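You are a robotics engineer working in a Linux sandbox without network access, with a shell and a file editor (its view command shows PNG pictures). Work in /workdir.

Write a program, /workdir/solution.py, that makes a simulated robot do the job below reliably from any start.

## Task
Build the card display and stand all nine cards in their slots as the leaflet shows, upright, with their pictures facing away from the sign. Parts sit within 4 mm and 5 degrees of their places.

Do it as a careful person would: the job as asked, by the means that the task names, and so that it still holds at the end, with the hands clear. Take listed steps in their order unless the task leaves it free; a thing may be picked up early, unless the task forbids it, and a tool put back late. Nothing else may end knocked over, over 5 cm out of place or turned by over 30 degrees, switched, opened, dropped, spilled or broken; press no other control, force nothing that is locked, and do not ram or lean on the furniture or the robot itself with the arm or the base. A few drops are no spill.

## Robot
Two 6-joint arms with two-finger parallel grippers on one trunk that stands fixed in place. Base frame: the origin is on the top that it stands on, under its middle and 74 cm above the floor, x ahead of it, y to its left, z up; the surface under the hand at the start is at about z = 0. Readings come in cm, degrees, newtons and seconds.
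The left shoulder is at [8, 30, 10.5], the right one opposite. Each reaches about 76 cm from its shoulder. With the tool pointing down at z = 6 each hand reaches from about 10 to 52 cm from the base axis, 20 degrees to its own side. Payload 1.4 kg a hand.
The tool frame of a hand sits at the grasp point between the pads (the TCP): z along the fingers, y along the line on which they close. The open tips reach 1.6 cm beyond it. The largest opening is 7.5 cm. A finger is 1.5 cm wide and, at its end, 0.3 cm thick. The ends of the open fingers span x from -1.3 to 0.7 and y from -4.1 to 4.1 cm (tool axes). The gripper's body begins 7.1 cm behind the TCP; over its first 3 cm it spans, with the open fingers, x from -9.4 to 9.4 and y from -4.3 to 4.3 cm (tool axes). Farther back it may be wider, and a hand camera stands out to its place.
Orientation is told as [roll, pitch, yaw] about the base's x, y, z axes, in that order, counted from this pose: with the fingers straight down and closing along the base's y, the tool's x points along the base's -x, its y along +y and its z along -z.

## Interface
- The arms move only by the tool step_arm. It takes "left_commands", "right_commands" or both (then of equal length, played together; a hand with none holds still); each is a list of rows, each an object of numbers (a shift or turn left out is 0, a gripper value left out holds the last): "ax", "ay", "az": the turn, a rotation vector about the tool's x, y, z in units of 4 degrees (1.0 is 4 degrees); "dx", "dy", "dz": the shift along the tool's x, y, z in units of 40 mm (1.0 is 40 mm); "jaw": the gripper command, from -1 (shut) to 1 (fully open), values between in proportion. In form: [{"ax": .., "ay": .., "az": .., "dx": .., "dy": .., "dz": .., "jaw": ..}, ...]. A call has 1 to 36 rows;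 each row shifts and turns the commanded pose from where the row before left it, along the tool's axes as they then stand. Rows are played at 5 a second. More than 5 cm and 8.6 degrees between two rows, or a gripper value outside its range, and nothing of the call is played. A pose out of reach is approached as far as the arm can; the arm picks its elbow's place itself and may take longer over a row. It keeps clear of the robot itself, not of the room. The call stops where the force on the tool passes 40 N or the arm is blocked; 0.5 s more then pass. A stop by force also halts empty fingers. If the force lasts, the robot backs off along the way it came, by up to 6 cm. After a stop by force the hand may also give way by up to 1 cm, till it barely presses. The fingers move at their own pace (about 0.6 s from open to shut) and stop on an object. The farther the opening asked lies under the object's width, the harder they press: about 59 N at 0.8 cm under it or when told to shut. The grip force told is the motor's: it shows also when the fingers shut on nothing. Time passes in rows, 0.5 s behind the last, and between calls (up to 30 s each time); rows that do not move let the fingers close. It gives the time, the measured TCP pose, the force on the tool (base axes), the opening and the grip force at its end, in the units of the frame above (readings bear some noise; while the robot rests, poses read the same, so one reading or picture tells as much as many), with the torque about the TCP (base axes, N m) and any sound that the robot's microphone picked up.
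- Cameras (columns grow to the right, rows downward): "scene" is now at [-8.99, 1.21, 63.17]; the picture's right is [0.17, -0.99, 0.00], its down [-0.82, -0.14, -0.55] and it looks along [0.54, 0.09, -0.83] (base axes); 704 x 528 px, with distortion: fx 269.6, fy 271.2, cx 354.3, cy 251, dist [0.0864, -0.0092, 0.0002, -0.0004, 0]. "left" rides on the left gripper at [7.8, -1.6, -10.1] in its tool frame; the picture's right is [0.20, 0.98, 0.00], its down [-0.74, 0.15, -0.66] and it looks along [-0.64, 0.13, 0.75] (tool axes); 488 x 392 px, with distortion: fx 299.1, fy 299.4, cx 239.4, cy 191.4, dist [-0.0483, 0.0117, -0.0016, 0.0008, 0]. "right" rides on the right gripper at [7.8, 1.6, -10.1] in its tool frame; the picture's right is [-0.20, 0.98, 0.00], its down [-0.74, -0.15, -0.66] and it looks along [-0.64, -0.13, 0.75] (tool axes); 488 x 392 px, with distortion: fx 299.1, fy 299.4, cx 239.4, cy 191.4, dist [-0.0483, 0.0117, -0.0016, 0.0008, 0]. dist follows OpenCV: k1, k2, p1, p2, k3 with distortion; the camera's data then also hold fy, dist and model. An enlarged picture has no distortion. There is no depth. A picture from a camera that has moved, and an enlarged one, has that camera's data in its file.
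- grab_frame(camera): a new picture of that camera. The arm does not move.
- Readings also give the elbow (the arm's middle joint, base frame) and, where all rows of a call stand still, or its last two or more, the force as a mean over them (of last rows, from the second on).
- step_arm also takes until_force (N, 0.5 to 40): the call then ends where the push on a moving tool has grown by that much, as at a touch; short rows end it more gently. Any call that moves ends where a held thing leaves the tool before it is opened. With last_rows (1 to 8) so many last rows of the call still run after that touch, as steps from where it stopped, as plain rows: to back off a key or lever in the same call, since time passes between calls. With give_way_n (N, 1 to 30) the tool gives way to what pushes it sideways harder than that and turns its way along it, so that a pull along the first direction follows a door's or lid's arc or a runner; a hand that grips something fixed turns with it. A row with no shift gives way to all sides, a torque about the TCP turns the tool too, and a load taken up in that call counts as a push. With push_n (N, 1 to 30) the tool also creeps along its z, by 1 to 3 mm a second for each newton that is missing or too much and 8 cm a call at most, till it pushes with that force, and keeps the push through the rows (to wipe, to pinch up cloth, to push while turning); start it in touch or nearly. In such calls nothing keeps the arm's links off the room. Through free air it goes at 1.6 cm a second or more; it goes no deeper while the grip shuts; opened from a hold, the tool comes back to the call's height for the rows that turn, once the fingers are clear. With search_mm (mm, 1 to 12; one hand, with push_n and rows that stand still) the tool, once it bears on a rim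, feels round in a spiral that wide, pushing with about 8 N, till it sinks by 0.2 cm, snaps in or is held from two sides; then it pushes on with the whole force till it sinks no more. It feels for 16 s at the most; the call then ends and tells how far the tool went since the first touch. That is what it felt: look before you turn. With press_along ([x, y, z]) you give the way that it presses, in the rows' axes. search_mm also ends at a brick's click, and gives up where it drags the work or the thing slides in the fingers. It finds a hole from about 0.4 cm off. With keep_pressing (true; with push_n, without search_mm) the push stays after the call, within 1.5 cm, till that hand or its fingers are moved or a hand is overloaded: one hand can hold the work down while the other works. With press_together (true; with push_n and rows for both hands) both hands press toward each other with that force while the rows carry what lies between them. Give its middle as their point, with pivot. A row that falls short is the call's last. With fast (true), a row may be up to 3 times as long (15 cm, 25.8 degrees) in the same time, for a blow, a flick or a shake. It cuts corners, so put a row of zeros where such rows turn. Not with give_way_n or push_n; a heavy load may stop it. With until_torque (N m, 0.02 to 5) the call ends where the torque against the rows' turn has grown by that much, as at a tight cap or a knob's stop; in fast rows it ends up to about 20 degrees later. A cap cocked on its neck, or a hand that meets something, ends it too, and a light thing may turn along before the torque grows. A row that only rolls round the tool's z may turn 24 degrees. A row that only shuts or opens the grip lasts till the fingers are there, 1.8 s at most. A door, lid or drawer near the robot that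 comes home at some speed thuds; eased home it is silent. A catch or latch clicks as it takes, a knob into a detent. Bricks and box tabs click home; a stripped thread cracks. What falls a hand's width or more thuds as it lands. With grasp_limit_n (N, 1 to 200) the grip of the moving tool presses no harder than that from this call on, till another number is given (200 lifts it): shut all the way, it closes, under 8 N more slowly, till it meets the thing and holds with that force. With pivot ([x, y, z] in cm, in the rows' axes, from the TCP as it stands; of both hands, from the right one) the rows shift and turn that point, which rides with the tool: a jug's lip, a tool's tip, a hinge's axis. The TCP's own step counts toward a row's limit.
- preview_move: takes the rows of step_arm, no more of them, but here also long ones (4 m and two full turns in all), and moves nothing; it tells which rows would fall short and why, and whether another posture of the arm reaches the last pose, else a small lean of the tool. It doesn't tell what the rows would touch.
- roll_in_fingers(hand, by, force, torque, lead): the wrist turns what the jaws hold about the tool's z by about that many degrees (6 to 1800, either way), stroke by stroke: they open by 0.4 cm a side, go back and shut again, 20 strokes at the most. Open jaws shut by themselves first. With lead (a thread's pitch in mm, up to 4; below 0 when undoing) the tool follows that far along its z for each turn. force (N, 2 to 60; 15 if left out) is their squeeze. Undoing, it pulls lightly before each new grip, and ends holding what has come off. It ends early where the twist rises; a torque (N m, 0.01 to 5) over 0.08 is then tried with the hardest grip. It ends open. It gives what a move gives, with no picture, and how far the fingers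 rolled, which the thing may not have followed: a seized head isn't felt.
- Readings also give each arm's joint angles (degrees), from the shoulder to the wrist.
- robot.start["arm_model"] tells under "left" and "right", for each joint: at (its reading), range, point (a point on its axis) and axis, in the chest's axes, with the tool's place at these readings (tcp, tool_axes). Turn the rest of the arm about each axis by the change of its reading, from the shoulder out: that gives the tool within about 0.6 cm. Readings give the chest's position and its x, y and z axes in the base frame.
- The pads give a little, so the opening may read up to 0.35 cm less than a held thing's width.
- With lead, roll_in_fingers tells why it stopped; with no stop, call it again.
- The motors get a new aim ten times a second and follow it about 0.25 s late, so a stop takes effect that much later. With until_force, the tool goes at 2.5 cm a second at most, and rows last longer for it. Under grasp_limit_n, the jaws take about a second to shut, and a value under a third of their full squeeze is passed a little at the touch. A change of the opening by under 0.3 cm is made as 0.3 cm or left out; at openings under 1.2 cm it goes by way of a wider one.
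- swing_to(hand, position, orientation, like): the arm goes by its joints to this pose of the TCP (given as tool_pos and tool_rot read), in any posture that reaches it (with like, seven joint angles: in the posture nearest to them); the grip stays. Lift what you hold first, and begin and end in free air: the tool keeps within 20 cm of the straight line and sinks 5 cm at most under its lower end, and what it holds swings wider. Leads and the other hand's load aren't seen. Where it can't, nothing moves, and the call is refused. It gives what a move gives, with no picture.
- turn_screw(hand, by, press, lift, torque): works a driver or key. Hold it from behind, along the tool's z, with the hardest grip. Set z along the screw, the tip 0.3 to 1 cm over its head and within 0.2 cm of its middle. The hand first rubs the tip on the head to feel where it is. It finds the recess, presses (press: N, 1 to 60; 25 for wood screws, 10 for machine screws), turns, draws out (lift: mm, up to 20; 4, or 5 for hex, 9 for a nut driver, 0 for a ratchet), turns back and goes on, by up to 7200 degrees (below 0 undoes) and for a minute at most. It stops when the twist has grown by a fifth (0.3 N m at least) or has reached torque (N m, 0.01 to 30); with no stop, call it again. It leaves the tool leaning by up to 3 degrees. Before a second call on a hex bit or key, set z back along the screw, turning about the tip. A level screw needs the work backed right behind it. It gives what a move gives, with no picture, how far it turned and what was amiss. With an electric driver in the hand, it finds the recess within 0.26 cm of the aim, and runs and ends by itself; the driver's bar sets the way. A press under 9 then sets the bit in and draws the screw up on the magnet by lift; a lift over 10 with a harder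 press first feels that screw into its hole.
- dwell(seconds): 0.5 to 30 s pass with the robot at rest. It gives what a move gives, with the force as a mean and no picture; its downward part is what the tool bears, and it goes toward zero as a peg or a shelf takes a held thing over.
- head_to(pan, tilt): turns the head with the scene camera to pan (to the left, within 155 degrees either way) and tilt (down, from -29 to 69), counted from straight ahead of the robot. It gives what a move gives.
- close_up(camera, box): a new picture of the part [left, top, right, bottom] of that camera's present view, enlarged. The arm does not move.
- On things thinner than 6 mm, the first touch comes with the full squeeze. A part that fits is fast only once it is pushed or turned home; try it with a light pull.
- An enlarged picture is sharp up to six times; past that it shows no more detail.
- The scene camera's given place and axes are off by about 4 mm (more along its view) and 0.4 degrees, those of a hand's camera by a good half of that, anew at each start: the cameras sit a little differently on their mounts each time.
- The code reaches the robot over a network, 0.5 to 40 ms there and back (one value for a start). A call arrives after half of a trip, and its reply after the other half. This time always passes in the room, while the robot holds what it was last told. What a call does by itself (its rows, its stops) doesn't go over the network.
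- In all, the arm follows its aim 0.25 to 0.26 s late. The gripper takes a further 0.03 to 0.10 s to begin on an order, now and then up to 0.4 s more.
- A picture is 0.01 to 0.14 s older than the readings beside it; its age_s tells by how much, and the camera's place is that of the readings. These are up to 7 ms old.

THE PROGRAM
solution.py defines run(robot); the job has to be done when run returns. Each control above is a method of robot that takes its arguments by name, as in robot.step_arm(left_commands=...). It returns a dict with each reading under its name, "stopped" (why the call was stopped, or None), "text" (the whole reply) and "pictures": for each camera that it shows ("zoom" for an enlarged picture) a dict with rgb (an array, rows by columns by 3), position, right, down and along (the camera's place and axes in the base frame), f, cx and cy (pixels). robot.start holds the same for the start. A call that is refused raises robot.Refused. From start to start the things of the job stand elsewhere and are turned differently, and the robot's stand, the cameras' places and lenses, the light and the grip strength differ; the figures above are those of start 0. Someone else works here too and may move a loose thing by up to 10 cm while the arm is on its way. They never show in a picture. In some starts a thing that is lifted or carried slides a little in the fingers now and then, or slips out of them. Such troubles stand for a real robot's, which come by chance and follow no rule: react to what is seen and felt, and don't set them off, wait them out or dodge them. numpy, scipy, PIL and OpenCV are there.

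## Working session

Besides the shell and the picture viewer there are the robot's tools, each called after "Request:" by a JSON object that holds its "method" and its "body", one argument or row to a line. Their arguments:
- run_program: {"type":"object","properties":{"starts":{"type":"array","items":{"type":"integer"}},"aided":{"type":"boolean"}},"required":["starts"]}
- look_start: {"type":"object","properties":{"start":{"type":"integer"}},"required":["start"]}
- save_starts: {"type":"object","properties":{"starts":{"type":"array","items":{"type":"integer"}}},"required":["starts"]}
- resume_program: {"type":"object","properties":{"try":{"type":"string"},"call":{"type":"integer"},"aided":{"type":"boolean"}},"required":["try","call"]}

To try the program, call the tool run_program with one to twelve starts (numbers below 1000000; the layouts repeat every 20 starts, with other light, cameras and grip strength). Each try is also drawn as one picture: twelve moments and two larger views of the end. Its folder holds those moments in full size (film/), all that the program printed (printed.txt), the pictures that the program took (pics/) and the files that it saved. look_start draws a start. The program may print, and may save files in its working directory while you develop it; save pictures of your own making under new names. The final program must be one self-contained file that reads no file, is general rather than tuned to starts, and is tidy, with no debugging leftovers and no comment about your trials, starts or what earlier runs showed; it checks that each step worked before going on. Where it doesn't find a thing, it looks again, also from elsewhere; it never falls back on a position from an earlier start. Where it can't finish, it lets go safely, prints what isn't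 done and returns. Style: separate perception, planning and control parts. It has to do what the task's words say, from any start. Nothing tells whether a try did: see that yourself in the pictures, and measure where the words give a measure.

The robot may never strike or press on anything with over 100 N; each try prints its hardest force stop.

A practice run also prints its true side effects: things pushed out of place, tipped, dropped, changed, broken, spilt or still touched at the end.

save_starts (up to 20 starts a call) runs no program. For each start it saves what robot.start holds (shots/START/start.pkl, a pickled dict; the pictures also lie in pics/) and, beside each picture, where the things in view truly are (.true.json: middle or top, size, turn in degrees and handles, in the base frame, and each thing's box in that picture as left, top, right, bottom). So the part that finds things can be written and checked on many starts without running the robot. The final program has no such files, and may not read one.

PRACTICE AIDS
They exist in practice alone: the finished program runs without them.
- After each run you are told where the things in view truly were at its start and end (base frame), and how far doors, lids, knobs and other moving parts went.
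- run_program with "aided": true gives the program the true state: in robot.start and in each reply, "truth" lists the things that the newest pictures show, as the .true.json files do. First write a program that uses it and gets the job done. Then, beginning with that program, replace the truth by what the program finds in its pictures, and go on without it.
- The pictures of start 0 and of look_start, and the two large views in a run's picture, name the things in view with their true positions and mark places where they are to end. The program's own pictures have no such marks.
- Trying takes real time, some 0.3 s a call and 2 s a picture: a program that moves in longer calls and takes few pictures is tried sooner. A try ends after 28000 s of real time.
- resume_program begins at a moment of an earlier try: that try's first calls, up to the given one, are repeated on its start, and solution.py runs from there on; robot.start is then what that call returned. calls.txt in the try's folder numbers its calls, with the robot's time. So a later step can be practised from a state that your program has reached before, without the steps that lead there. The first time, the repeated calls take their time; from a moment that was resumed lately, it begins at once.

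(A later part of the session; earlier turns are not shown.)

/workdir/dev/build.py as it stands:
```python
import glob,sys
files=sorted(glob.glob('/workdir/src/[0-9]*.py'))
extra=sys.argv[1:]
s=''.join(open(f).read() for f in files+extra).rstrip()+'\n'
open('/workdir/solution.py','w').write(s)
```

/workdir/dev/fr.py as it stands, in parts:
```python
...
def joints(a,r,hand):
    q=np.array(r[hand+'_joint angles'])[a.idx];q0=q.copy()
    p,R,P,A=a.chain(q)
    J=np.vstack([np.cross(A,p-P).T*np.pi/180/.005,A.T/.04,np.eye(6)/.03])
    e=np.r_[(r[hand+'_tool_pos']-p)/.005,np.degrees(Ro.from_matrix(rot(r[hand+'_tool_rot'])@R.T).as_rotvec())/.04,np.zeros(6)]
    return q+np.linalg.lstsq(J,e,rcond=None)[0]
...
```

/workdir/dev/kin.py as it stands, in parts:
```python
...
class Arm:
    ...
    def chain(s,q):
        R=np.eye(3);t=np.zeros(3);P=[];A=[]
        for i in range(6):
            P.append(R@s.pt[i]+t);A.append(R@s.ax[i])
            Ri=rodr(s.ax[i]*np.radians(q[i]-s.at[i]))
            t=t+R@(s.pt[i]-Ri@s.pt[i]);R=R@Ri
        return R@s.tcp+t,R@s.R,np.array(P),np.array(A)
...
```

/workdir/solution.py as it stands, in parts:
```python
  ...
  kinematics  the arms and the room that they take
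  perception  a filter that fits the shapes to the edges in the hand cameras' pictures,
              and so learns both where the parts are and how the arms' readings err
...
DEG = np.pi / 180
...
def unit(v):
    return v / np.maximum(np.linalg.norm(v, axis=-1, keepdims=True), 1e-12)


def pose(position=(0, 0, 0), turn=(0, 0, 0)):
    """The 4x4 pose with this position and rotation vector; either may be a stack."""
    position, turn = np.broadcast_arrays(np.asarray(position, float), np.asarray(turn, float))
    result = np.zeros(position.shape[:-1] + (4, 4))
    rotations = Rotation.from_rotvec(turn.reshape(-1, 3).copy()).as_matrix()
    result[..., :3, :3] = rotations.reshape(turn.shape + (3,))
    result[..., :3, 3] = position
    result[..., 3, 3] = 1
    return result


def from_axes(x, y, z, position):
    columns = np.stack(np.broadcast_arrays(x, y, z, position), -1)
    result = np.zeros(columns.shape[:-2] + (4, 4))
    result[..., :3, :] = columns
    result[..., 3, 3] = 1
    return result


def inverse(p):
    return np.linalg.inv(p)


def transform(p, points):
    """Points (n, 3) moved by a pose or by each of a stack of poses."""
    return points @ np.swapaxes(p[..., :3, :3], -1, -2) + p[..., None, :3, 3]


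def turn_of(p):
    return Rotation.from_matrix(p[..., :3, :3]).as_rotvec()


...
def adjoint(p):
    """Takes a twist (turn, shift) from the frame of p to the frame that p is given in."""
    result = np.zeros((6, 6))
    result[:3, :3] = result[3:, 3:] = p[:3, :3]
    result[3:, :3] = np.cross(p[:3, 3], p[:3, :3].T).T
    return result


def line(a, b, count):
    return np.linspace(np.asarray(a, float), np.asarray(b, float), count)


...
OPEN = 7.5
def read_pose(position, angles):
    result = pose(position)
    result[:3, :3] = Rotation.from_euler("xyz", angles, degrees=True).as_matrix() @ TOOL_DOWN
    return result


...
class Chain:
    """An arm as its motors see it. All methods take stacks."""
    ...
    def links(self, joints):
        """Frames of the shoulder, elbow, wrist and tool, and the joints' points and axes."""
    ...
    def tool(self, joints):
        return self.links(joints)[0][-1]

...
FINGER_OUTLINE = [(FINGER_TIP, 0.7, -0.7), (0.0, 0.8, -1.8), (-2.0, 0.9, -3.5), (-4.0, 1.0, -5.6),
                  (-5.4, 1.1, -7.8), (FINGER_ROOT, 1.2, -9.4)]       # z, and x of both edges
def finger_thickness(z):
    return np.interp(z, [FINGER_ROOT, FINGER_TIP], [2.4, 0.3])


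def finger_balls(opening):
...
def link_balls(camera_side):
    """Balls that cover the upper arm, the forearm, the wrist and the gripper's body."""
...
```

```bash
cd /workdir; cat > src/20_kit.py <<'E'

# ======================================================================================
# The kit
# ======================================================================================
# Every part's frame is at the middle of its underside, x across the display, y towards its
# back, z up. Pictures and lettering face -y.

COLOURS = {"wood": (215, 175, 120), "cream": (205, 198, 180), "sign": (165, 45, 45), "mat": (70, 110, 70),
           "tray": (200, 195, 185), "red": (150, 30, 35), "blue": (50, 75, 140), "yellow": (190, 155, 45),
           "green": (35, 100, 55), "pink": (205, 130, 140), "purple": (80, 45, 110), "orange": (200, 100, 30),
           "teal": (30, 110, 110), "black": (30, 28, 28)}
PAINTS = list(COLOURS)


class Shape:
    """Boxes that hide and obstruct, edges to fit to pictures, and coloured spots to search for."""

    def __init__(self, paint):
        self.paint = paint
        self.boxes, self.edges, self.tubes, self.spots = [], [], [], []

    def block(self, low, high):
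        self.boxes.append((np.add(low, high) / 2, np.subtract(high, low) / 2))

    def edge(self, a, b, face, other_face, paint=None, hole=False, weight=1.0):
        self.edges.append(np.r_[a, b, face, other_face, PAINTS.index(paint or self.paint), hole, weight])

    def prism(self, outline, depth, paint=None):
        """The edges of an outline, anticlockwise about depth, that is drawn out along depth."""
        outline, depth = np.array(outline, float), np.array(depth, float)
        along = unit(np.roll(outline, -1, 0) - outline)
        axis = unit(depth)
        faces = np.cross(along, axis)
        for k, (a, b) in enumerate(zip(outline, np.roll(outline, -1, 0))):
            for offset, cap in ((0, -axis), (depth, axis)):
                self.edge(a + offset, b + offset, cap, faces[k], paint)
            if np.cross(along[k - 1], along[k]) @ axis > 0.05:
                self.edge(a, a + depth, faces[k - 1], faces[k], paint)

    def cuboid(self, low, high, paint=None):
        (x0, y0, z0), (x1, y1, z1) = low, high
        self.block(low, high)
        self.prism([(x0, y0, z0), (x1, y0, z0), (x1, y1, z0), (x0, y1, z0)], (0, 0, z1 - z0), paint)

    def hole(self, x, y, z, length, width):
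        corners = np.array([(-1, -1), (1, -1), (1, 1), (-1, 1)]) * (length / 2, width / 2) + (x, y)
        for a, b in zip(corners, np.roll(corners, -1, 0)):
            self.edge((*a, z), (*b, z), Z, np.cross(Z, unit(np.r_[b - a, 0])), hole=True)

    def cylinder(self, x, y, bottom, top, radius, rim=True):
        self.block((x - radius * 0.85, y - radius * 0.85, bottom), (x + radius * 0.85, y + radius * 0.85, top))
        self.tubes.append((x, y, bottom, top, radius, radius))
        if rim:
            self.ring(x, y, top, radius, Z)

    def ring(self, x, y, z, radius, face):
        angles = np.linspace(0, 2 * np.pi, 17)
        spokes = np.c_[np.cos(angles), np.sin(angles), 0 * angles] * radius * 1.013
        for a, b in zip(spokes, spokes[1:]):
            self.edge(a + (x, y, z), b + (x, y, z), face, unit(a + b), weight=0.5)

    def patch(self, a, b, count, paint=None):
        self.spots += [np.r_[p, PAINTS.index(paint or self.paint)] for p in line(a, b, count)]

    def done(self):
        self.boxes = np.array(self.boxes).reshape(-1, 2, 3)
        self.edges = np.array(self.edges).reshape(-1, 15)
        self.spots = np.array(self.spots).reshape(-1, 4)
        return self


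BASE_TOP, SLOT_FLOOR, SLOT_X, SLOT_Y = 2.0, 0.5, 12.0, -1.72
SOCKET_X, SOCKET_Y, SOCKET_TOP, SOCKET_FLOOR = 8.5, 7.6, 5.0, 2.0
STEP_RUN, STEP_TOPS, TAB_HEIGHT, TAB_TIP = 4.5, (3.3, 6.3, 9.3), 1.5, 0.6
SHELF_HEIGHT, CARD_PITCH, CARD_DEPTH = 1.6, 7.3, 1.2
POST_LENGTH, POST_TIP, SIGN_DEPTH = 20.0, 1.0, 2.5
CARD_WIDTH, CARD_THICKNESS, CARD_HEIGHT = 6.4, 0.24, 8.5
TRAY_FLOOR = 0.5


def base_shape():
    shape = Shape("wood")
    shape.cuboid((-14, -10, 0), (14, 10, BASE_TOP))
    for side in (-1, 1):
        shape.hole(side * SLOT_X, SLOT_Y, BASE_TOP, 0.96, 13.56)
        shape.cylinder(side * SOCKET_X, SOCKET_Y, BASE_TOP, SOCKET_TOP, 1.2)
    for y in (-9, -3, 3, 9):
        shape.patch((-13, y, BASE_TOP), (13, y, BASE_TOP), 8)
    return shape.done()


def side_shape():
    shape = Shape("wood")
    outline = [(6.55, 0), (6.75, 0.2), (6.75, STEP_TOPS[2])]
    for step in (2, 1, 0):
        y, z = (step - 1) * STEP_RUN, STEP_TOPS[step]
        shape.block((-0.45, y - STEP_RUN / 2, 0), (0.45, y + STEP_RUN / 2, z))
        shape.block((-0.45, y - 0.7, z), (0.45, y + 0.7, z + TAB_HEIGHT))
        shape.block((-0.25, y - 0.45, z + TAB_HEIGHT), (0.25, y + 0.45, z + TAB_HEIGHT + TAB_TIP))
        outline += [(y + 0.7, z), (y + 0.7, z + TAB_HEIGHT), (y - 0.7, z + TAB_HEIGHT), (y - 0.7, z),
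                    (y - STEP_RUN / 2, z), (y - STEP_RUN / 2, STEP_TOPS[step - 1] if step else 0.2)]
        shape.patch((0, y - 1.5, z), (0, y + 1.5, z), 3)
    shape.prism([(-0.45, y, z) for y, z in outline + [(-6.55, 0)]], (0.9, 0, 0))
    lengths = np.array([edge[3:6] - edge[:3] for edge in shape.edges])
    under_tip = np.array([np.isclose(edge[2], np.add(STEP_TOPS, TAB_HEIGHT)).any() for edge in shape.edges])
    for edge, faint in zip(shape.edges, under_tip & (lengths[:, 2] == 0)):
        edge[14] = 0.0 if faint else 1.0
    return shape.done()


def shelf_shape():
    shape = Shape("cream")
    shape.cuboid((-13.5, -1.8, 0), (13.5, 1.8, SHELF_HEIGHT))
    for x in (-SLOT_X, SLOT_X):
        shape.hole(x, 0, SHELF_HEIGHT, 1.05, 1.55)
    for x in (-CARD_PITCH, 0, CARD_PITCH):
        shape.hole(x, 0, SHELF_HEIGHT, 6.6, 0.55)
    for y in (-1.2, 1.2):
        shape.patch((-13, y, SHELF_HEIGHT), (13, y, SHELF_HEIGHT), 12)
    return shape.done()


def post_shape():
    shape = Shape("wood")
    shape.cylinder(0, 0, 0, POST_LENGTH - POST_TIP, 0.6, rim=False)
    shape.block((-0.4, -0.4, POST_LENGTH - POST_TIP), (0.4, 0.4, POST_LENGTH))
    shape.tubes.append((0, 0, POST_LENGTH - POST_TIP, POST_LENGTH, 0.6, 0.3))
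    shape.ring(0, 0, POST_LENGTH, 0.3, Z)
    shape.patch((0, 0, 4), (0, 0, 19), 8)
    return shape.done()


def sign_shape():
    shape = Shape("sign")
    shape.cuboid((-10.5, -1.1, 0), (10.5, 1.1, 4.5))
    for y in (-0.6, 0.6):
        shape.patch((-10, y, 4.5), (10, y, 4.5), 12)
    return shape.done()


def card_shape(paint):
    shape = Shape(paint)
    x, y = CARD_WIDTH / 2, CARD_THICKNESS / 2
    shape.cuboid((-x, -y, 0), (x, y, CARD_HEIGHT))
    picture = np.array([(-2.32, -y, 2.6), (2.32, -y, 2.6), (2.32, -y, 7.6), (-2.32, -y, 7.6)])
    for a, b in zip(picture, np.roll(picture, -1, 0)):
        shape.edge(0.96 * a + 0.04 * b, 0.04 * a + 0.96 * b, -Y, np.cross(-Y, unit(b - a)), hole=2)
    shape.patch((-2.8, 0, 8.1), (2.8, 0, 8.1), 5)
    for side in (-2.8, 2.8):
        shape.patch((side, 0, 5), (side, 0, 7), 2)
    return shape.done()


# Where the white tray's holders are.
CARD_HOLDERS = [(0, y) for y in (-5.4, 0, 5.4, 10.8)] + [(-8.82, y) for y in (-8.1, -2.7, 2.7, 8.1, 13.5)]
PACKED_CARDS = ["pink", "red", "teal", "yellow", "green", "purple", "blue", "orange", "black"]
SIDE_HOLDERS = [(6.6, -3.5), (10.6, -3.5)]
POST_HOLDERS = [(6.14, 14.3), (10.36, 9.71)]
CARD_HOLDER_FLOOR, HOLDER_TOP, POST_HOLDER_TOP = 0.7, 1.9, 3.5

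# Where the parts lie on the green tray.
SHELF_PLACES, SIGN_PLACE = (-6.6, 0, 6.6), -12.6

# The leaflet: the rows from the front, each from the left as seen from the front.
LEAFLET = [["red", "blue", "yellow"], ["green", "pink", "purple"], ["orange", "teal", "black"]]


def white_tray_shape():
    shape = Shape("tray")
    shape.block((-13.8, -12.2, 0), (13.8, 17.8, TRAY_FLOOR))
    for x, y in CARD_HOLDERS:
        shape.cuboid((x - 3.7, y - 0.6, TRAY_FLOOR), (x + 3.7, y + 0.6, HOLDER_TOP), "wood")
    for x, y in SIDE_HOLDERS:
        shape.block((x - 1.0, y - 5.0, TRAY_FLOOR), (x + 1.0, y + 5.0, HOLDER_TOP))
    for x, y in POST_HOLDERS:
        shape.block((x - 1.1, y - 1.1, TRAY_FLOOR), (x + 1.1, y + 1.1, POST_HOLDER_TOP))
    return shape.done()


def green_tray_shape():
    shape = Shape("mat")
    shape.block((-15.2, -16.0, 0), (15.2, 10.6, TRAY_FLOOR))
    for y in (-15, -9.9, -3.3, 3.3, 9.4):
        shape.patch((-14, y, TRAY_FLOOR), (14, y, TRAY_FLOOR), 8)
    return shape.done()

E
cat > src/40_perception.py <<'E'

# ======================================================================================
# Perception
# ======================================================================================

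def spread(tilt, yaw, across, up):
    """Standard deviations of a pose: degrees about x and y, and z; cm along x and y, and z."""
    return np.array([tilt * DEG, tilt * DEG, yaw * DEG, across, across, up])


class Frame:
    """A pose relative to a parent, with six unknowns in the filter."""

    def __init__(self, world, name, parent, local, shape=None):
        self.name, self.parent, self.local, self.shape = name, parent, local, shape
        self.unknowns = slice(6 * len(world.frames), 6 * len(world.frames) + 6)
        world.frames.append(self)

    def pose(self):
        return self.parent.pose() @ self.local if self.parent else self.local

    def twists(self):
        """The world twist that each unknown gives to this frame."""
        return adjoint(self.pose())

    def nudge(self, change):
        self.local = self.local @ pose(change[3:], change[:3])

    def lineage(self):
        return [self] + (self.parent.lineage() if self.parent else [])


class Joints(Frame):
    """Six errors of an arm's joint readings. Several of these add up in one arm."""

    def __init__(self, world, name, parent, arm):
        super().__init__(world, name, parent, np.zeros(6))
        self.arm = arm

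    def pose(self):
        return self.arm.true_tool(self.arm.joints)

    def twists(self):
        _, points, axes = self.arm.chain.links(self.arm.joints + self.arm.offsets())
        return adjoint(self.arm.mount.pose()) @ np.vstack([axes.T, np.cross(points, axes).T]) * DEG

    def nudge(self, change):
        self.local = self.local + change


class ArmModel:
    """Where an arm truly is, given its readings."""

    def __init__(self, world, start, hand):
        self.world, self.hand, self.chain = world, hand, Chain(start, hand)
        read = read_pose(start[hand + "_tool_pos"], start[hand + "_tool_rot"])
        self.joints, self.opening = self.chain.solve(read), OPEN
        self.given_camera = inverse(read) @ camera_pose(start["pictures"][hand])
        self.links = link_balls(np.sign(self.given_camera[1, 3]))
        self.mount = world.add(hand + " mount", None, np.eye(4), spread(0.4, 0.01, 1.2, 0.8))
        self.zeros = Joints(world, hand + " zeros", self.mount, self)
        self.tool = Joints(world, hand + " play", self.zeros, self)
        world.doubt(self.zeros, np.array([1, 1, 1.5, 3, 3, 3]))
        world.doubt(self.tool, JOINT_PLAY)
        self.camera = world.add(hand + " camera", self.tool, self.given_camera, spread(0.2, 0.2, 0.15, 0.25))

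    def offsets(self):
        return self.zeros.local + self.tool.local

    def true_tool(self, joints):
        return self.mount.local @ self.chain.tool(joints + self.offsets())

    def solve(self, tool):
        """The readings that bring the tool truly to this pose."""
        return self.chain.solve(inverse(self.mount.local) @ tool) - self.offsets()

    def moved_to(self, joints):
        """The part of the error that changes with posture is forgotten as the arm moves on."""
        way = np.abs(joints - self.joints).max()
        self.joints = joints
        if way > 0.15:
            keep = 0.97 * np.exp(-way / 30)
            self.tool.local = self.tool.local * keep
            self.world.fade(self.tool, keep, JOINT_PLAY)

    def balls(self, joints, opening):
        """Balls (x, y, z, radius) in the world that cover the arm; the fingers' come last."""
        frames = self.chain.links(joints + self.offsets())[0]
        parts = self.links + [finger_balls(opening)]
        centres = np.concatenate([transform(self.mount.local @ frame, part[:, :3])
                                  for frame, part in zip(frames + frames[-1:], parts)], -2)
        return centres, np.concatenate(parts)[:, 3]

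    def finger_planes(self):
        """The fingers and the plate behind them as convex solids in the tool frame."""
        solids = []
        for side in (-1, 1):
            corners = [(x, side * (self.opening / 2 + out), z) for z, *edges in FINGER_OUTLINE[::5]
                       for x in edges for out in (0, finger_thickness(z))]
            solids.append(np.unique(ConvexHull(corners).equations.round(6), axis=0))
        plate = [(x, y, z) for x in (-9.6, 1.5) for y in (-7, 7) for z in (-10, -6.4)]
        return solids + [np.unique(ConvexHull(plate).equations.round(6), axis=0)]


JOINT_PLAY = np.array([0.06, 0.08, 0.1, 0.12, 0.12, 0.15])
MOST_FRAMES = 32


class World:
    """All frames, and one covariance over their unknowns."""

    def __init__(self, start):
        self.frames = []
        self.covariance = np.zeros((6 * MOST_FRAMES, 6 * MOST_FRAMES))
        self.arms = {hand: ArmModel(self, start, hand) for hand in ("left", "right")}
        self.balance = {hand: np.ones(3) for hand in self.arms}

    def add(self, name, parent, local, deviations, shape=None):
        frame = Frame(self, name, parent, local, shape)
        self.doubt(frame, deviations)
        return frame

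    def things(self):
        return [frame for frame in self.frames if frame.shape is not None]

    def family(self, root):
        return [thing for thing in self.things() if root in thing.lineage()]

    def doubt(self, frame, deviations):
        """Forget what was learnt about a frame."""
        self.fade(frame, 0.0, deviations)

    def fade(self, frame, keep, deviations):
        self.covariance[frame.unknowns] *= keep
        self.covariance[:, frame.unknowns] *= keep
        self.loosen(frame, deviations * np.sqrt(1 - keep * keep))

    def loosen(self, frame, deviations):
        self.covariance[frame.unknowns, frame.unknowns] += np.diag(deviations ** 2)

    def attach(self, frame, parent, local, deviations):
        frame.parent, frame.local = parent, local
        self.doubt(frame, deviations)

    def twists(self, frame):
        result = np.zeros((6, len(self.covariance)))
        for member in frame.lineage():
            result[:, member.unknowns] = member.twists()
        return result

    def deviations(self, frame, reference):
        """How well the frame is known relative to another, along its own axes."""
        relative = adjoint(inverse(frame.pose())) @ (self.twists(frame) - self.twists(reference))
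        return np.sqrt(np.diag(relative @ self.covariance @ relative.T))

    def snapshot(self):
        return [frame.local for frame in self.frames], self.covariance.copy()

    def restore(self, snapshot, change=None):
        for frame, local in zip(self.frames, snapshot[0]):
            frame.local = local
            if change is not None:
                frame.nudge(change[frame.unknowns])
        self.covariance = snapshot[1].copy()

    def boxes(self, things):
        """The things' boxes, as world poses and half sizes."""
        poses = [thing.pose() @ pose(thing.shape.boxes[:, 0]) for thing in things]
        return (np.concatenate(poses + [np.zeros((0, 4, 4))]),
                np.concatenate([thing.shape.boxes[:, 1] for thing in things] + [np.zeros((0, 3))]))


def camera_pose(picture):
    result = from_axes(*(np.array(picture[key], float) for key in ("right", "down", "along", "position")))
    return pose(result[:3, 3], turn_of(result))


class Lens:
    def __init__(self, picture):
        self.focal = np.array([picture["f"], picture.get("fy", picture["f"])])
        self.centre = np.array([picture["cx"], picture["cy"]])
        self.distortion = np.array(picture.get("dist", np.zeros(5)))
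        self.size = np.array(picture["rgb"].shape[1::-1])

    def project(self, points):
        """Pixels of points in the camera's frame; far outside for those behind it."""
        depth = points[..., 2:]
        flat = np.where(depth > 1, points[..., :2] / np.maximum(depth, 1), 9.0)
        k1, k2, p1, p2, _ = self.distortion
        x, y = flat[..., 0], flat[..., 1]
        r2 = np.minimum(x * x + y * y, 2.0)
        gain = 1 + r2 * (k1 + r2 * k2)
        bent = np.stack([x * gain + 2 * p1 * x * y + p2 * (r2 + 2 * x * x),
                         y * gain + 2 * p2 * x * y + p1 * (r2 + 2 * y * y)], -1)
        return self.centre + self.focal * bent

    def inside(self, pixels, border=3):
        return np.all((pixels > border) & (pixels < self.size - 1 - border), -1)


def chroma(rgb):
    """Colour apart from brightness."""
    rgb = np.asarray(rgb, np.float32) + 8
    total = rgb.sum(-1)
    return np.stack([(rgb[..., 0] - rgb[..., 1]) / total, (rgb[..., 1] - rgb[..., 2]) / total], -1)


def likeness(rgb, paints):
    """From 0 to 1: how much these colours look like the paints with these numbers."""
    wanted = np.array(list(COLOURS.values()), np.float32)[paints]
    reference = chroma(wanted)
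    tolerance = 0.035 + 0.22 * np.linalg.norm(reference, axis=-1)
    off = np.linalg.norm(chroma(rgb) - reference, axis=-1) / tolerance
    brighter = np.log((rgb.sum(-1) + 24) / (wanted.sum(-1) + 24))
    return np.exp(-0.5 * (off ** 2 + (np.maximum(np.abs(brighter + 0.1) - 0.5, 0) / 0.25) ** 2))


class View(Lens):
    """One picture of a hand camera."""

    def __init__(self, picture, camera, balance):
        super().__init__(picture)
        self.camera = camera
        self.rgb = cv2.GaussianBlur(picture["rgb"].astype(np.float32), (0, 0), 0.7) * balance.astype(np.float32)

    def colours(self, pixels):
        pixels = np.clip(pixels, -9, 2000).astype(np.float32)
        return cv2.remap(self.rgb, pixels[..., 0], pixels[..., 1], cv2.INTER_LINEAR, borderMode=cv2.BORDER_REPLICATE)


def hidden_by_boxes(eye, points, poses, halves):
    """For each point and box: does the box lie between the eye and the point?"""
    to_box = inverse(poses)
    origin, way = transform(to_box, eye[None]), (points - eye) @ np.swapaxes(to_box[:, :3, :3], 1, 2)
    way = np.where(np.abs(way) < 1e-9, 1e-9, way)
    a, b = (-halves[:, None] - origin) / way, (halves[:, None] - origin) / way
    near, far = np.minimum(a, b).max(-1), np.maximum(a, b).min(-1)
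    return ((near < far) & (near < 1) & (far > 0)).T


def hidden_by_planes(eye, points, planes, margin):
    height, rate = planes[:, :3] @ eye + planes[:, 3] - margin, (points - eye) @ planes[:, :3].T
    crossing = -height / np.where(np.abs(rate) < 1e-9, 1e-9, rate)
    near, far = np.where(rate < 0, crossing, 0).max(1), np.where(rate >= 0, crossing, 1).min(1)
    return near < np.minimum(far, 1)


def hidden_by_balls(eye, points, centres, radii):
    way = points - eye
    length = np.linalg.norm(way, axis=1, keepdims=True)
    along = np.clip(way / length @ (centres - eye).T, 0, length)
    across = np.sum((centres - eye) ** 2, 1) - 2 * along * (way / length @ (centres - eye).T) + along ** 2
    return (across < radii ** 2).any(1)


def hidden_by_arms(world, camera, points):
    eye, hidden = camera.pose()[:3, 3], np.zeros(len(points), bool)
    for arm in world.arms.values():
        to_tool = inverse(arm.tool.pose())
        for planes in arm.finger_planes()[:3 if camera is arm.camera else 2]:
            hidden |= hidden_by_planes(transform(to_tool, eye[None])[0], transform(to_tool, points), planes, 0.2)
        centres, radii = arm.balls(arm.joints, arm.opening)
        count = 6 + 8 + 4 if camera is arm.camera else sum(map(len, arm.links))
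        hidden |= hidden_by_balls(eye, points, centres[:count], radii[:count] + 0.2)
    return hidden


def outline_edges(shape, eye):
    """The edges of a shape, and the outlines of its round pieces as seen from the eye."""
    edges = [shape.edges]
    for x, y, bottom, top, radius, top_radius in shape.tubes:
        towards = (eye - (x, y, 0)) * (1, 1, 0)
        share = min(radius / np.linalg.norm(towards), 0.9)
        for side in (-1, 1):
            out = share * unit(towards) + side * np.sqrt(1 - share ** 2) * np.cross(Z, unit(towards))
            a, b = (x, y, bottom) + radius * out, (x, y, top) + top_radius * out
            edges.append(np.r_[a, b, unit(out + 0.05 * unit(towards)), unit(out - 0.05 * unit(towards)),
                               PAINTS.index(shape.paint), 0, 1][None])
    return np.vstack(edges)


class Samples:
    """Points on the edges that a view should show, each with a direction across its edge.

    That direction points into the part along an outline, and to the brighter face along a
    crease or the rim of a hole (signed). Pixels, rates and weights are filled in by place().
    """

    def __init__(self, world, view, things, spacing):
        self.view, self.things = view, things
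        camera = view.camera.pose()
        rows = [self.on_thing(thing, camera, spacing) for thing in things]
        self.owner = np.repeat(np.arange(len(things)), [len(row) for row in rows])
        self.rows = np.vstack(rows)
        self.place(world)
        keep = view.inside(self.pixels) & ~hidden_by_arms(world, view.camera, self.points)
        blockers = world.things()
        poses, halves = world.boxes(blockers)
        box_owner = np.repeat(np.arange(len(blockers)), [len(b.shape.boxes) for b in blockers])
        owner = np.array([blockers.index(thing) for thing in things])[self.owner[keep]]
        own = owner[:, None] == box_owner
        nearer = self.points[keep] + 0.3 * unit(camera[:3, 3] - self.points[keep])
        keep[keep] = ~((hidden_by_boxes(camera[:3, 3], self.lifted[keep], poses, halves) & own)
                       | (hidden_by_boxes(camera[:3, 3], nearer, poses, halves + 0.06) & ~own)).any(1)
        self.rows, self.owner = self.rows[keep], self.owner[keep]
        self.paint, self.signed, self.weight = self.rows[:, 12].astype(int), self.rows[:, 13] > 0, self.rows[:, 14]
        self.place(world)

    def on_thing(self, thing, camera, spacing):
        to_camera = inverse(camera) @ thing.pose()
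        eye = inverse(to_camera)[:3, 3]
        edges = outline_edges(thing.shape, eye)
        edges = edges[edges[:, 14] > 0]
        depth = np.maximum(transform(to_camera, (edges[:, :3] + edges[:, 3:6]) / 2)[:, 2], 6)
        sight = unit(eye - (edges[:, :3] + edges[:, 3:6]) / 2)
        pixels = np.linalg.norm(np.cross(edges[:, 3:6] - edges[:, :3], sight), axis=1) * self.view.focal[0] / depth
        counts = np.where(pixels > 3, np.ceil(pixels / np.maximum(spacing, np.sqrt(pixels) / 2)), 0).astype(int)
        share = np.concatenate([(np.arange(count) + 0.5) / count for count in counts] + [[]])
        edges = np.repeat(edges, counts, 0)
        a, b, face, other, paint, hole, weight = np.split(edges, [3, 6, 9, 12, 13, 14], 1)
        points = a + share[:, None] * (b - a)
        sight = unit(eye - points)
        facing, other_facing = (np.sum(sight * f, 1, keepdims=True) for f in (face, other))
        crease = (np.minimum(facing, other_facing) > 0.05) & (hole == 0)
        up = thing.pose()[2, :3]
        brighter = (face - other) @ up[:, None]
        signed = (crease & (np.abs(brighter) > 0.6)) | (hole == 1)
        shaded = np.where((brighter > 0) | (hole > 0), other, face)
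        inward = np.where(crease | (hole > 0), -shaded, -unit(face + other))
        weight = weight * np.where(crease & ~signed, 0.3, 1.0)
        seen = np.where(hole > 0, facing > 0.15, np.maximum(facing, other_facing) > 0)[:, 0]
        lift = 0.02 * np.where(hole > 0, face, face + other)
        return np.c_[points, unit(b - a), inward, lift, paint, signed, weight][seen]

    def place(self, world):
        """Where the samples fall in the picture, and how the unknowns shift them across their edges."""
        poses = np.array([thing.pose() for thing in self.things])[self.owner]
        self.points, along, inward, lift = (np.einsum("nij,nj->ni", poses[:, :3, :3], self.rows[:, k:k + 3])
                                            for k in (0, 3, 6, 9))
        self.points += poses[:, :3, 3]
        self.lifted = self.points + lift
        to_camera = inverse(self.view.camera.pose())
        self.pixels = self.view.project(transform(to_camera, self.points))
        slopes = np.stack([self.view.project(transform(to_camera, self.points + 0.01 * axis)) - self.pixels
                           for axis in (X, Y, Z)], -1) / 0.01
        self.along = unit(np.einsum("nij,nj->ni", slopes, along))
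        across = self.along[:, ::-1] * (1, -1)
        self.across = across * np.where(np.einsum("ni,nij,nj->n", across, slopes, inward) < 0, -1, 1)[:, None]
        gradient = np.einsum("ni,nij->nj", self.across, slopes)
        self.per_twist = np.c_[np.cross(self.points, gradient), gradient]

    def rates(self, world):
        camera = world.twists(self.view.camera)
        result = np.zeros((len(self.rows), camera.shape[1]))
        for number, thing in enumerate(self.things):
            result[self.owner == number] = self.per_twist[self.owner == number] @ (world.twists(thing) - camera)
        return result

    def profiles(self, reach, step):
        """Offsets across the edges, the contrast there, and how much it looks like the edge sought."""
        extra = round(2 / step)
        offsets = np.arange(-round(reach / step) - extra, round(reach / step) + extra + 1) * step
        track = self.pixels[:, None] + offsets[:, None] * self.across[:, None]
        colours = sum(self.view.colours(track + k * self.along[:, None]) for k in (-1.2, 0, 1.2)) / 3
        half = extra // 2
        inner, outer = colours[:, extra + half:-extra + half], colours[:, extra - half:-extra - half]
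        change = inner - outer
        contrast = np.where(self.signed[:, None], change.mean(-1), np.sqrt((change ** 2).mean(-1)))
        level = np.sqrt((inner + outer).mean(-1) / 2 + 20)
        match = likeness(colours[:, 2 * extra:], self.paint[:, None])
        strength = np.tanh(np.maximum(contrast, 0) / (1.3 * level)) * (0.3 + 0.7 * match)
        return offsets[extra:-extra], contrast, strength * self.view.inside(track[:, extra:-extra], 1)

    def candidates(self, reach):
        """For each sample the edges nearby, to a fraction of a pixel, and their strengths."""
        offsets, contrast, strength = self.profiles(reach, 0.5)
        before, here, after = contrast[:, :-2], contrast[:, 1:-1], contrast[:, 2:]
        peak = (here > before) & (here >= after)
        fraction = 0.5 * (before - after) / np.minimum(before - 2 * here + after, -1e-6)
        return offsets[1:-1] + 0.5 * np.where(peak, fraction, 0), np.where(peak, strength[:, 1:-1], 0)


def search_modes(samples, rates, state, reach, random):
    """Try many states, in ever closer rounds, for the one that lays the samples on edges."""
    offsets, _, strength = samples.profiles(reach, 1.0)
    chosen = random.permutation(len(rates))[:260]
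    rates, strength, weight = rates[chosen], strength[chosen], samples.weight[chosen]
    rows, best = np.arange(len(chosen)), np.zeros((1, rates.shape[1]))
    for width, blur in ((0.45, 0.16), (0.25, 0.1), (0.12, 0.06), (0.06, 0.03), (0.03, 0.0), (0.015, 0.0)):
        blur = max(1.0, blur * reach)
        cone = -0.5 * np.abs(np.arange(-int(2 * blur), int(2 * blur) + 1)) / blur
        field = np.maximum(ndimage.grey_dilation(strength, structure=0.7 * cone[None]), 0) - 0.5 * strength.mean()
        scatter = np.linalg.inv(np.eye(rates.shape[1]) / 2 + rates.T @ rates / len(rates) / (width * reach) ** 2)
        tries = np.repeat(best, 2400 // len(best), 0)
        steps = random.standard_normal(tries.shape) * random.uniform(0.15, 0.8, (len(tries), 1))
        tries = np.vstack([best, tries + steps @ np.linalg.cholesky(scatter).T])
        columns = np.clip(np.rint(tries @ rates.T - offsets[0]), 0, len(offsets) - 1).astype(int)
        score = field[rows, columns] @ weight / weight.sum() - 0.004 * np.sum((tries + state) ** 2, 1)
        best = tries[np.argsort(-score)[:12]]
    return best[0]


def refine_modes(samples, rates, state, tolerances):
    """Robust least squares on the nearest edges. Gives the step and the information gained."""
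    offsets, strength = samples.candidates(2 + 2 * tolerances[0])
    rows, step = np.arange(len(rates)), np.zeros(rates.shape[1])
    trust = samples.weight * min(1.0, 70 / samples.weight.sum()) / 0.35 ** 2
    for tolerance in np.repeat(tolerances, 2):
        misses = offsets - (rates @ step)[:, None]
        merit = strength / (1 + (misses / tolerance) ** 2) ** 2
        nearest = merit.argmax(1)
        weight = trust * merit[rows, nearest]
        information = rates.T @ (rates * weight[:, None])
        step += np.linalg.solve(information + np.eye(len(step)),
                                rates.T @ (weight * misses[rows, nearest]) - state - step)
    return step, information


class Fit:
    """How well each thing's edges were found in a view."""

    def __init__(self, samples, surprise):
        offsets, strength = samples.candidates(2.0)
        found = np.minimum((strength * (np.abs(offsets) < 1.0)).max(1, initial=0) / 0.5, 1)
        sure = samples.weight * (samples.weight > 0.4)
        self.amount = {thing: sure[samples.owner == k].sum() for k, thing in enumerate(samples.things)}
        self.share = {thing: (sure * found)[samples.owner == k].sum() / max(self.amount[thing], 1e-6)
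                      for k, thing in enumerate(samples.things)}
        self.total, self.overall, self.surprise = sure.sum(), (sure * found).sum() / max(sure.sum(), 1e-6), surprise
        self.good = self.total >= 12 and self.overall > 0.55 and surprise < 6


def fit_view(world, view, things, seed=0):
    """Correct the world by the edges of these things in a view; leave it alone if they aren't found."""
    random, before = np.random.default_rng(seed), world.snapshot()
    samples = Samples(world, view, things, 5.0)
    if len(samples.rows) < 12:
        return Fit(samples, 0.0)
    values, vectors = np.linalg.eigh(world.covariance)
    root = vectors * np.sqrt(np.maximum(values, 0))
    _, sizes, modes = np.linalg.svd(samples.rates(world) @ root / np.sqrt(len(samples.rows)), full_matrices=False)
    modes = root @ modes[:max(1, np.sum(sizes > 0.01))].T
    state, reach = np.zeros(modes.shape[1]), min(3.5 * np.linalg.norm(sizes), 45.0)
    while reach > 2.5:
        state += search_modes(samples, samples.rates(world) @ modes, state, reach + 2, random)
        world.restore(before, modes @ state)
        samples, reach = Samples(world, view, things, 5.0), reach / 3 if reach > 14 else 0
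        if len(samples.rows) < 12:
            world.restore(before)
            return Fit(samples, 0.0)
    for tolerances in ((2.5, 1.6), (1.2, 0.8)):
        step, information = refine_modes(samples, samples.rates(world) @ modes, state, tolerances)
        state += step
        world.restore(before, modes @ state)
        samples.place(world)
    fit = Fit(samples, np.sqrt(max(state @ state - len(state), 0)))
    if fit.good:
        world.covariance -= modes @ (np.eye(len(state)) - np.linalg.inv(np.eye(len(state)) + information)) @ modes.T
    else:
        world.restore(before)
    return fit

E
cat > dev/tools.py <<'E'
import sys,json,glob,pickle,os,time
sys.path.insert(0,'/workdir')
from solution import *
np.set_printoptions(precision=2,suppress=True,linewidth=200)
def load(f):
    c=json.load(open(f.replace('.png','.json')))
    c={k:(np.array(v) if isinstance(v,list) else v) for k,v in c.items()}
    c['rgb']=cv2.imread(f)[:,:,::-1].copy(); return c
def overlay(world,view,things=None,s=2):
    im=cv2.resize(np.clip(view.rgb[:,:,::-1],0,255).astype(np.uint8),None,fx=s,fy=s,interpolation=cv2.INTER_CUBIC)
    sm=Samples(world,view,things or world.things(),4.0)
    if len(sm.rows)==0: return im
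    off,st=sm.candidates(2.0);f=(st*(np.abs(off)<1)).max(1)
    for p,k,w in zip(sm.pixels,f,sm.weight):
        cv2.circle(im,tuple(np.rint(((p+.5)*s-.5)*8).astype(int)),8,(0,255,0) if k>.4 else (0,255,255) if k>.2 else (255,0,255) if w>.4 else (255,160,0),-1,cv2.LINE_AA,3)
    return im
def grid(ims,out,cols=2):
    h=max(i.shape[0] for i in ims);w=max(i.shape[1] for i in ims);rows=(len(ims)+cols-1)//cols
    S=np.zeros((rows*h,cols*w,3),np.uint8)
    for k,i in enumerate(ims):
        r,c=divmod(k,cols);S[r*h:r*h+i.shape[0],c*w:c*w+i.shape[1]]=i
    cv2.imwrite(out,S)
E
python3 dev/build.py; cat > dev/t1.py <<'E'
from tools import *
d=pickle.load(open('/workdir/shots/9/start.pkl','rb'))
w=World(d)
base=w.add('base',None,pose([46.9,-6.6,0],[0,0,58*DEG]),spread(.02,.5,.1,.02),base_shape())
tray=w.add('tray',None,pose([25.7,14.9,0],[0,0,138*DEG]),spread(.05,.5,.1,.02),white_tray_shape())
for (x,y),c in zip(CARD_HOLDERS,PACKED_CARDS): w.add(c,tray,pose([x,y,.7]),spread(.3,.3,.03,.02),card_shape(c))
for (x,y) in SIDE_HOLDERS: w.add('side',tray,pose([x,y,.5]),spread(.3,.3,.03,.02),side_shape())
for (x,y) in POST_HOLDERS: w.add('post',tray,pose([x,y,.5]),spread(.3,.3,.03,.02),post_shape())
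mat=w.add('mat',None,pose([69.7,-32.3,0],[0,0,-143*DEG]),spread(.05,.5,.1,.02),green_tray_shape())
for y in SHELF_PLACES: w.add('shelf',mat,pose([0,y,.5]),spread(.05,.3,.05,.02),shelf_shape())
w.add('sign',mat,pose([0,SIGN_PLACE,.5]),spread(.05,.3,.05,.02),sign_shape())
ims=[]
w.arms['left'].joints=np.array([-20,0,90,45,90,0.])
for hand in('right','left'):
  a=w.arms[hand]
  for i,f in enumerate(sorted(glob.glob(f'/workdir/runs/007_start9/pics/*_{hand}.png'))[1:15]):
    p=load(f);a.moved_to(a.chain.solve(camera_pose(p)@inverse(a.given_camera)))
    v=View(p,a.camera,np.ones(3));t=time.time();o=[]
    for g in (base,mat,tray):
        if g is not base and i<3: continue
        r=fit_view(w,v,w.family(g));o.append('%s %d %.2f %.1f %s'%(g.name,r.total,r.overall,r.surprise,r.good))
    print(hand,i,o,'%.2f'%(time.time()-t),a.zeros.local,a.mount.local[:3,3])
    if i in(5,9): ims.append(overlay(w,v))
  a.joints=np.array([-20,0,90,45,90,0.])
grid(ims,'/workdir/view/a.png')
E
cd dev; python3 t1.py
```

```text
right 0 ['base 143 0.83 0.0 True'] 0.12 [-0.76  0.45  0.82  2.87 -0.57  3.26] [ 0.65 -0.25 -0.05]
right 1 ['base 151 0.90 0.0 True'] 0.06 [ 0.05  0.81  0.42  3.2  -0.77  4.43] [ 1.23 -0.72 -0.03]
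right 2 ['base 187 0.96 0.0 True'] 0.07 [-0.02  0.71  0.5   3.32 -1.04  4.46] [ 1.48 -0.72 -0.19]Traceback (most recent call last):
  File "/workdir/dev/t1.py", line 21, in <module>
    r=fit_view(w,v,w.family(g));o.append('%s %d %.2f %.1f %s'%(g.name,r.total,r.overall,r.surprise,r.good))
  File "/workdir/solution.py", line 847, in fit_view
    return Fit(samples, 0.0)
  File "/workdir/solution.py", line 832, in __init__
    offsets, strength = samples.candidates(2.0)
                        ~~~~~~~~~~~~~~~~~~^^^^^
  File "/workdir/solution.py", line 785, in candidates
    offsets, contrast, strength = self.profiles(reach, 0.5)
                                  ~~~~~~~~~~~~~^^^^^^^^^^^^
  File "/workdir/solution.py", line 773, in profiles
    colours = sum(self.view.colours(track + k * self.along[:, None]) for k in (-1.2, 0, 1.2)) / 3
              ~~~^^^^^^^^^^^^^^^^^^^^^^^^^^^^^^^^^^^^^^^^^^^^^^^^^^^^^^^^^^^^^^^^^^^^^^^^^^^^
  File "/workdir/solution.py", line 773, in <genexpr>
    colours = sum(self.view.colours(track + k * self.along[:, None]) for k in (-1.2, 0, 1.2)) / 3
                  ~~~~~~~~~~~~~~~~~^^^^^^^^^^^^^^^^^^^^^^^^^^^^^^^^^
  File "/workdir/solution.py", line 637, in colours
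    return cv2.remap(self.rgb, pixels[..., 0], pixels[..., 1], cv2.INTER_LINEAR, borderMode=cv2.BORDER_REPLICATE)
           ~~~~~~~~~^^^^^^^^^^^^^^^^^^^^^^^^^^^^^^^^^^^^^^^^^^^^^^^^^^^^^^^^^^^^^^^^^^^^^^^^^^^^^^^^^^^^^^^^^^^^^
cv2.error: OpenCV(4.12.0) /io/opencv/modules/imgproc/src/imgwarp.cpp:1703: error: (-215:Assertion failed) !_map1.empty() in function 'remap'
```

```bash
cd /workdir && ls -la . src dev runs view | head -120 && wc -l src/*.py dev/*.py
```

```text
.:
total 84
drwxr-xr-x  9 agent agent  4096 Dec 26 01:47 .
drwxr-xr-x 22 root  root   4096 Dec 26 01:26 ..
drwxr-xr-x  2 agent agent  4096 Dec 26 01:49 dev
drwxr-xr-x  2 agent agent  4096 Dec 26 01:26 pics
drwxr-xr-x 12 agent agent  4096 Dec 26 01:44 runs
drwxr-xr-x 22 agent agent  4096 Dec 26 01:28 shots
-rw-r--r--  1 agent agent 41058 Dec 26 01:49 solution.py
drwxr-xr-x  2 agent agent  4096 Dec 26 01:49 src
drwxr-xr-x  3 agent agent  4096 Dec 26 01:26 start0
drwxr-xr-x  2 agent agent  4096 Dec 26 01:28 view

dev:
total 84
drwxr-xr-x 2 agent agent  4096 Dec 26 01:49 .
drwxr-xr-x 9 agent agent  4096 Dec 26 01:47 ..
-rw-r--r-- 1 agent agent   188 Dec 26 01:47 build.py
-rw-r--r-- 1 agent agent  1583 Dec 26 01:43 fr.py
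-rw-r--r-- 1 agent agent  1703 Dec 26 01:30 kin.py
-rw-r--r-- 1 agent agent 41714 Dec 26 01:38 r7.pkl
-rw-r--r-- 1 agent agent  1145 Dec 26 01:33 rect.py
-rw-r--r-- 1 agent agent   671 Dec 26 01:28 sheet.py
-rw-r--r-- 1 agent agent  1564 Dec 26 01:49 t1.py
-rw-r--r-- 1 agent agent  1164 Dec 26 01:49 tools.py
-rw-r--r-- 1 agent agent  3900 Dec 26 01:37 vis0.py

runs:
total 48
drwxr-xr-x 12 agent agent 4096 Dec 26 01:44 .
drwxr-xr-x  9 agent agent 4096 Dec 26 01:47 ..
drwxr-xr-x  3 agent agent 4096 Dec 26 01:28 002_start1
drwxr-xr-x  4 agent agent 4096 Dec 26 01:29 003_start2
drwxr-xr-x  4 agent agent 4096 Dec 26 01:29 004_start16
drwxr-xr-x  4 agent agent 4096 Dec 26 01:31 005_start16
drwxr-xr-x  4 agent agent 4096 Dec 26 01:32 006_start10
drwxr-xr-x  4 agent agent 4096 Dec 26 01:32 006_start9
drwxr-xr-x  4 agent agent 4096 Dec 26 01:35 007_start9
drwxr-xr-x  4 agent agent 4096 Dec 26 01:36 008_start6
drwxr-xr-x  4 agent agent 4096 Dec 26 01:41 009_start9
drwxr-xr-x  4 agent agent 4096 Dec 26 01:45 010_start23

src:
total 60
drwxr-xr-x 2 agent agent  4096 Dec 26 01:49 .
drwxr-xr-x 9 agent agent  4096 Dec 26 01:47 ..
-rw-r--r-- 1 agent agent   857 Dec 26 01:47 00_head.py
-rw-r--r-- 1 agent agent  1870 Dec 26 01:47 10_geometry.py
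-rw-r--r-- 1 agent agent  8241 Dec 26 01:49 20_kit.py
-rw-r--r-- 1 agent agent  7124 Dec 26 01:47 30_kinematics.py
-rw-r--r-- 1 agent agent 22967 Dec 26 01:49 40_perception.py

view:
total 1036
drwxr-xr-x 2 agent agent   4096 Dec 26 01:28 .
drwxr-xr-x 9 agent agent   4096 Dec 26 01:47 ..
-rw-r--r-- 1 agent agent 187315 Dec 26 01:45 a.png
-rw-r--r-- 1 agent agent 863952 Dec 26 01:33 b.png
   22 src/00_head.py
   65 src/10_geometry.py
  186 src/20_kit.py
  136 src/30_kinematics.py
  462 src/40_perception.py
    5 dev/build.py
   30 dev/fr.py
   37 dev/kin.py
   21 dev/rect.py
   13 dev/sheet.py
   25 dev/t1.py
   22 dev/tools.py
   67 dev/vis0.py
 1091 total
```

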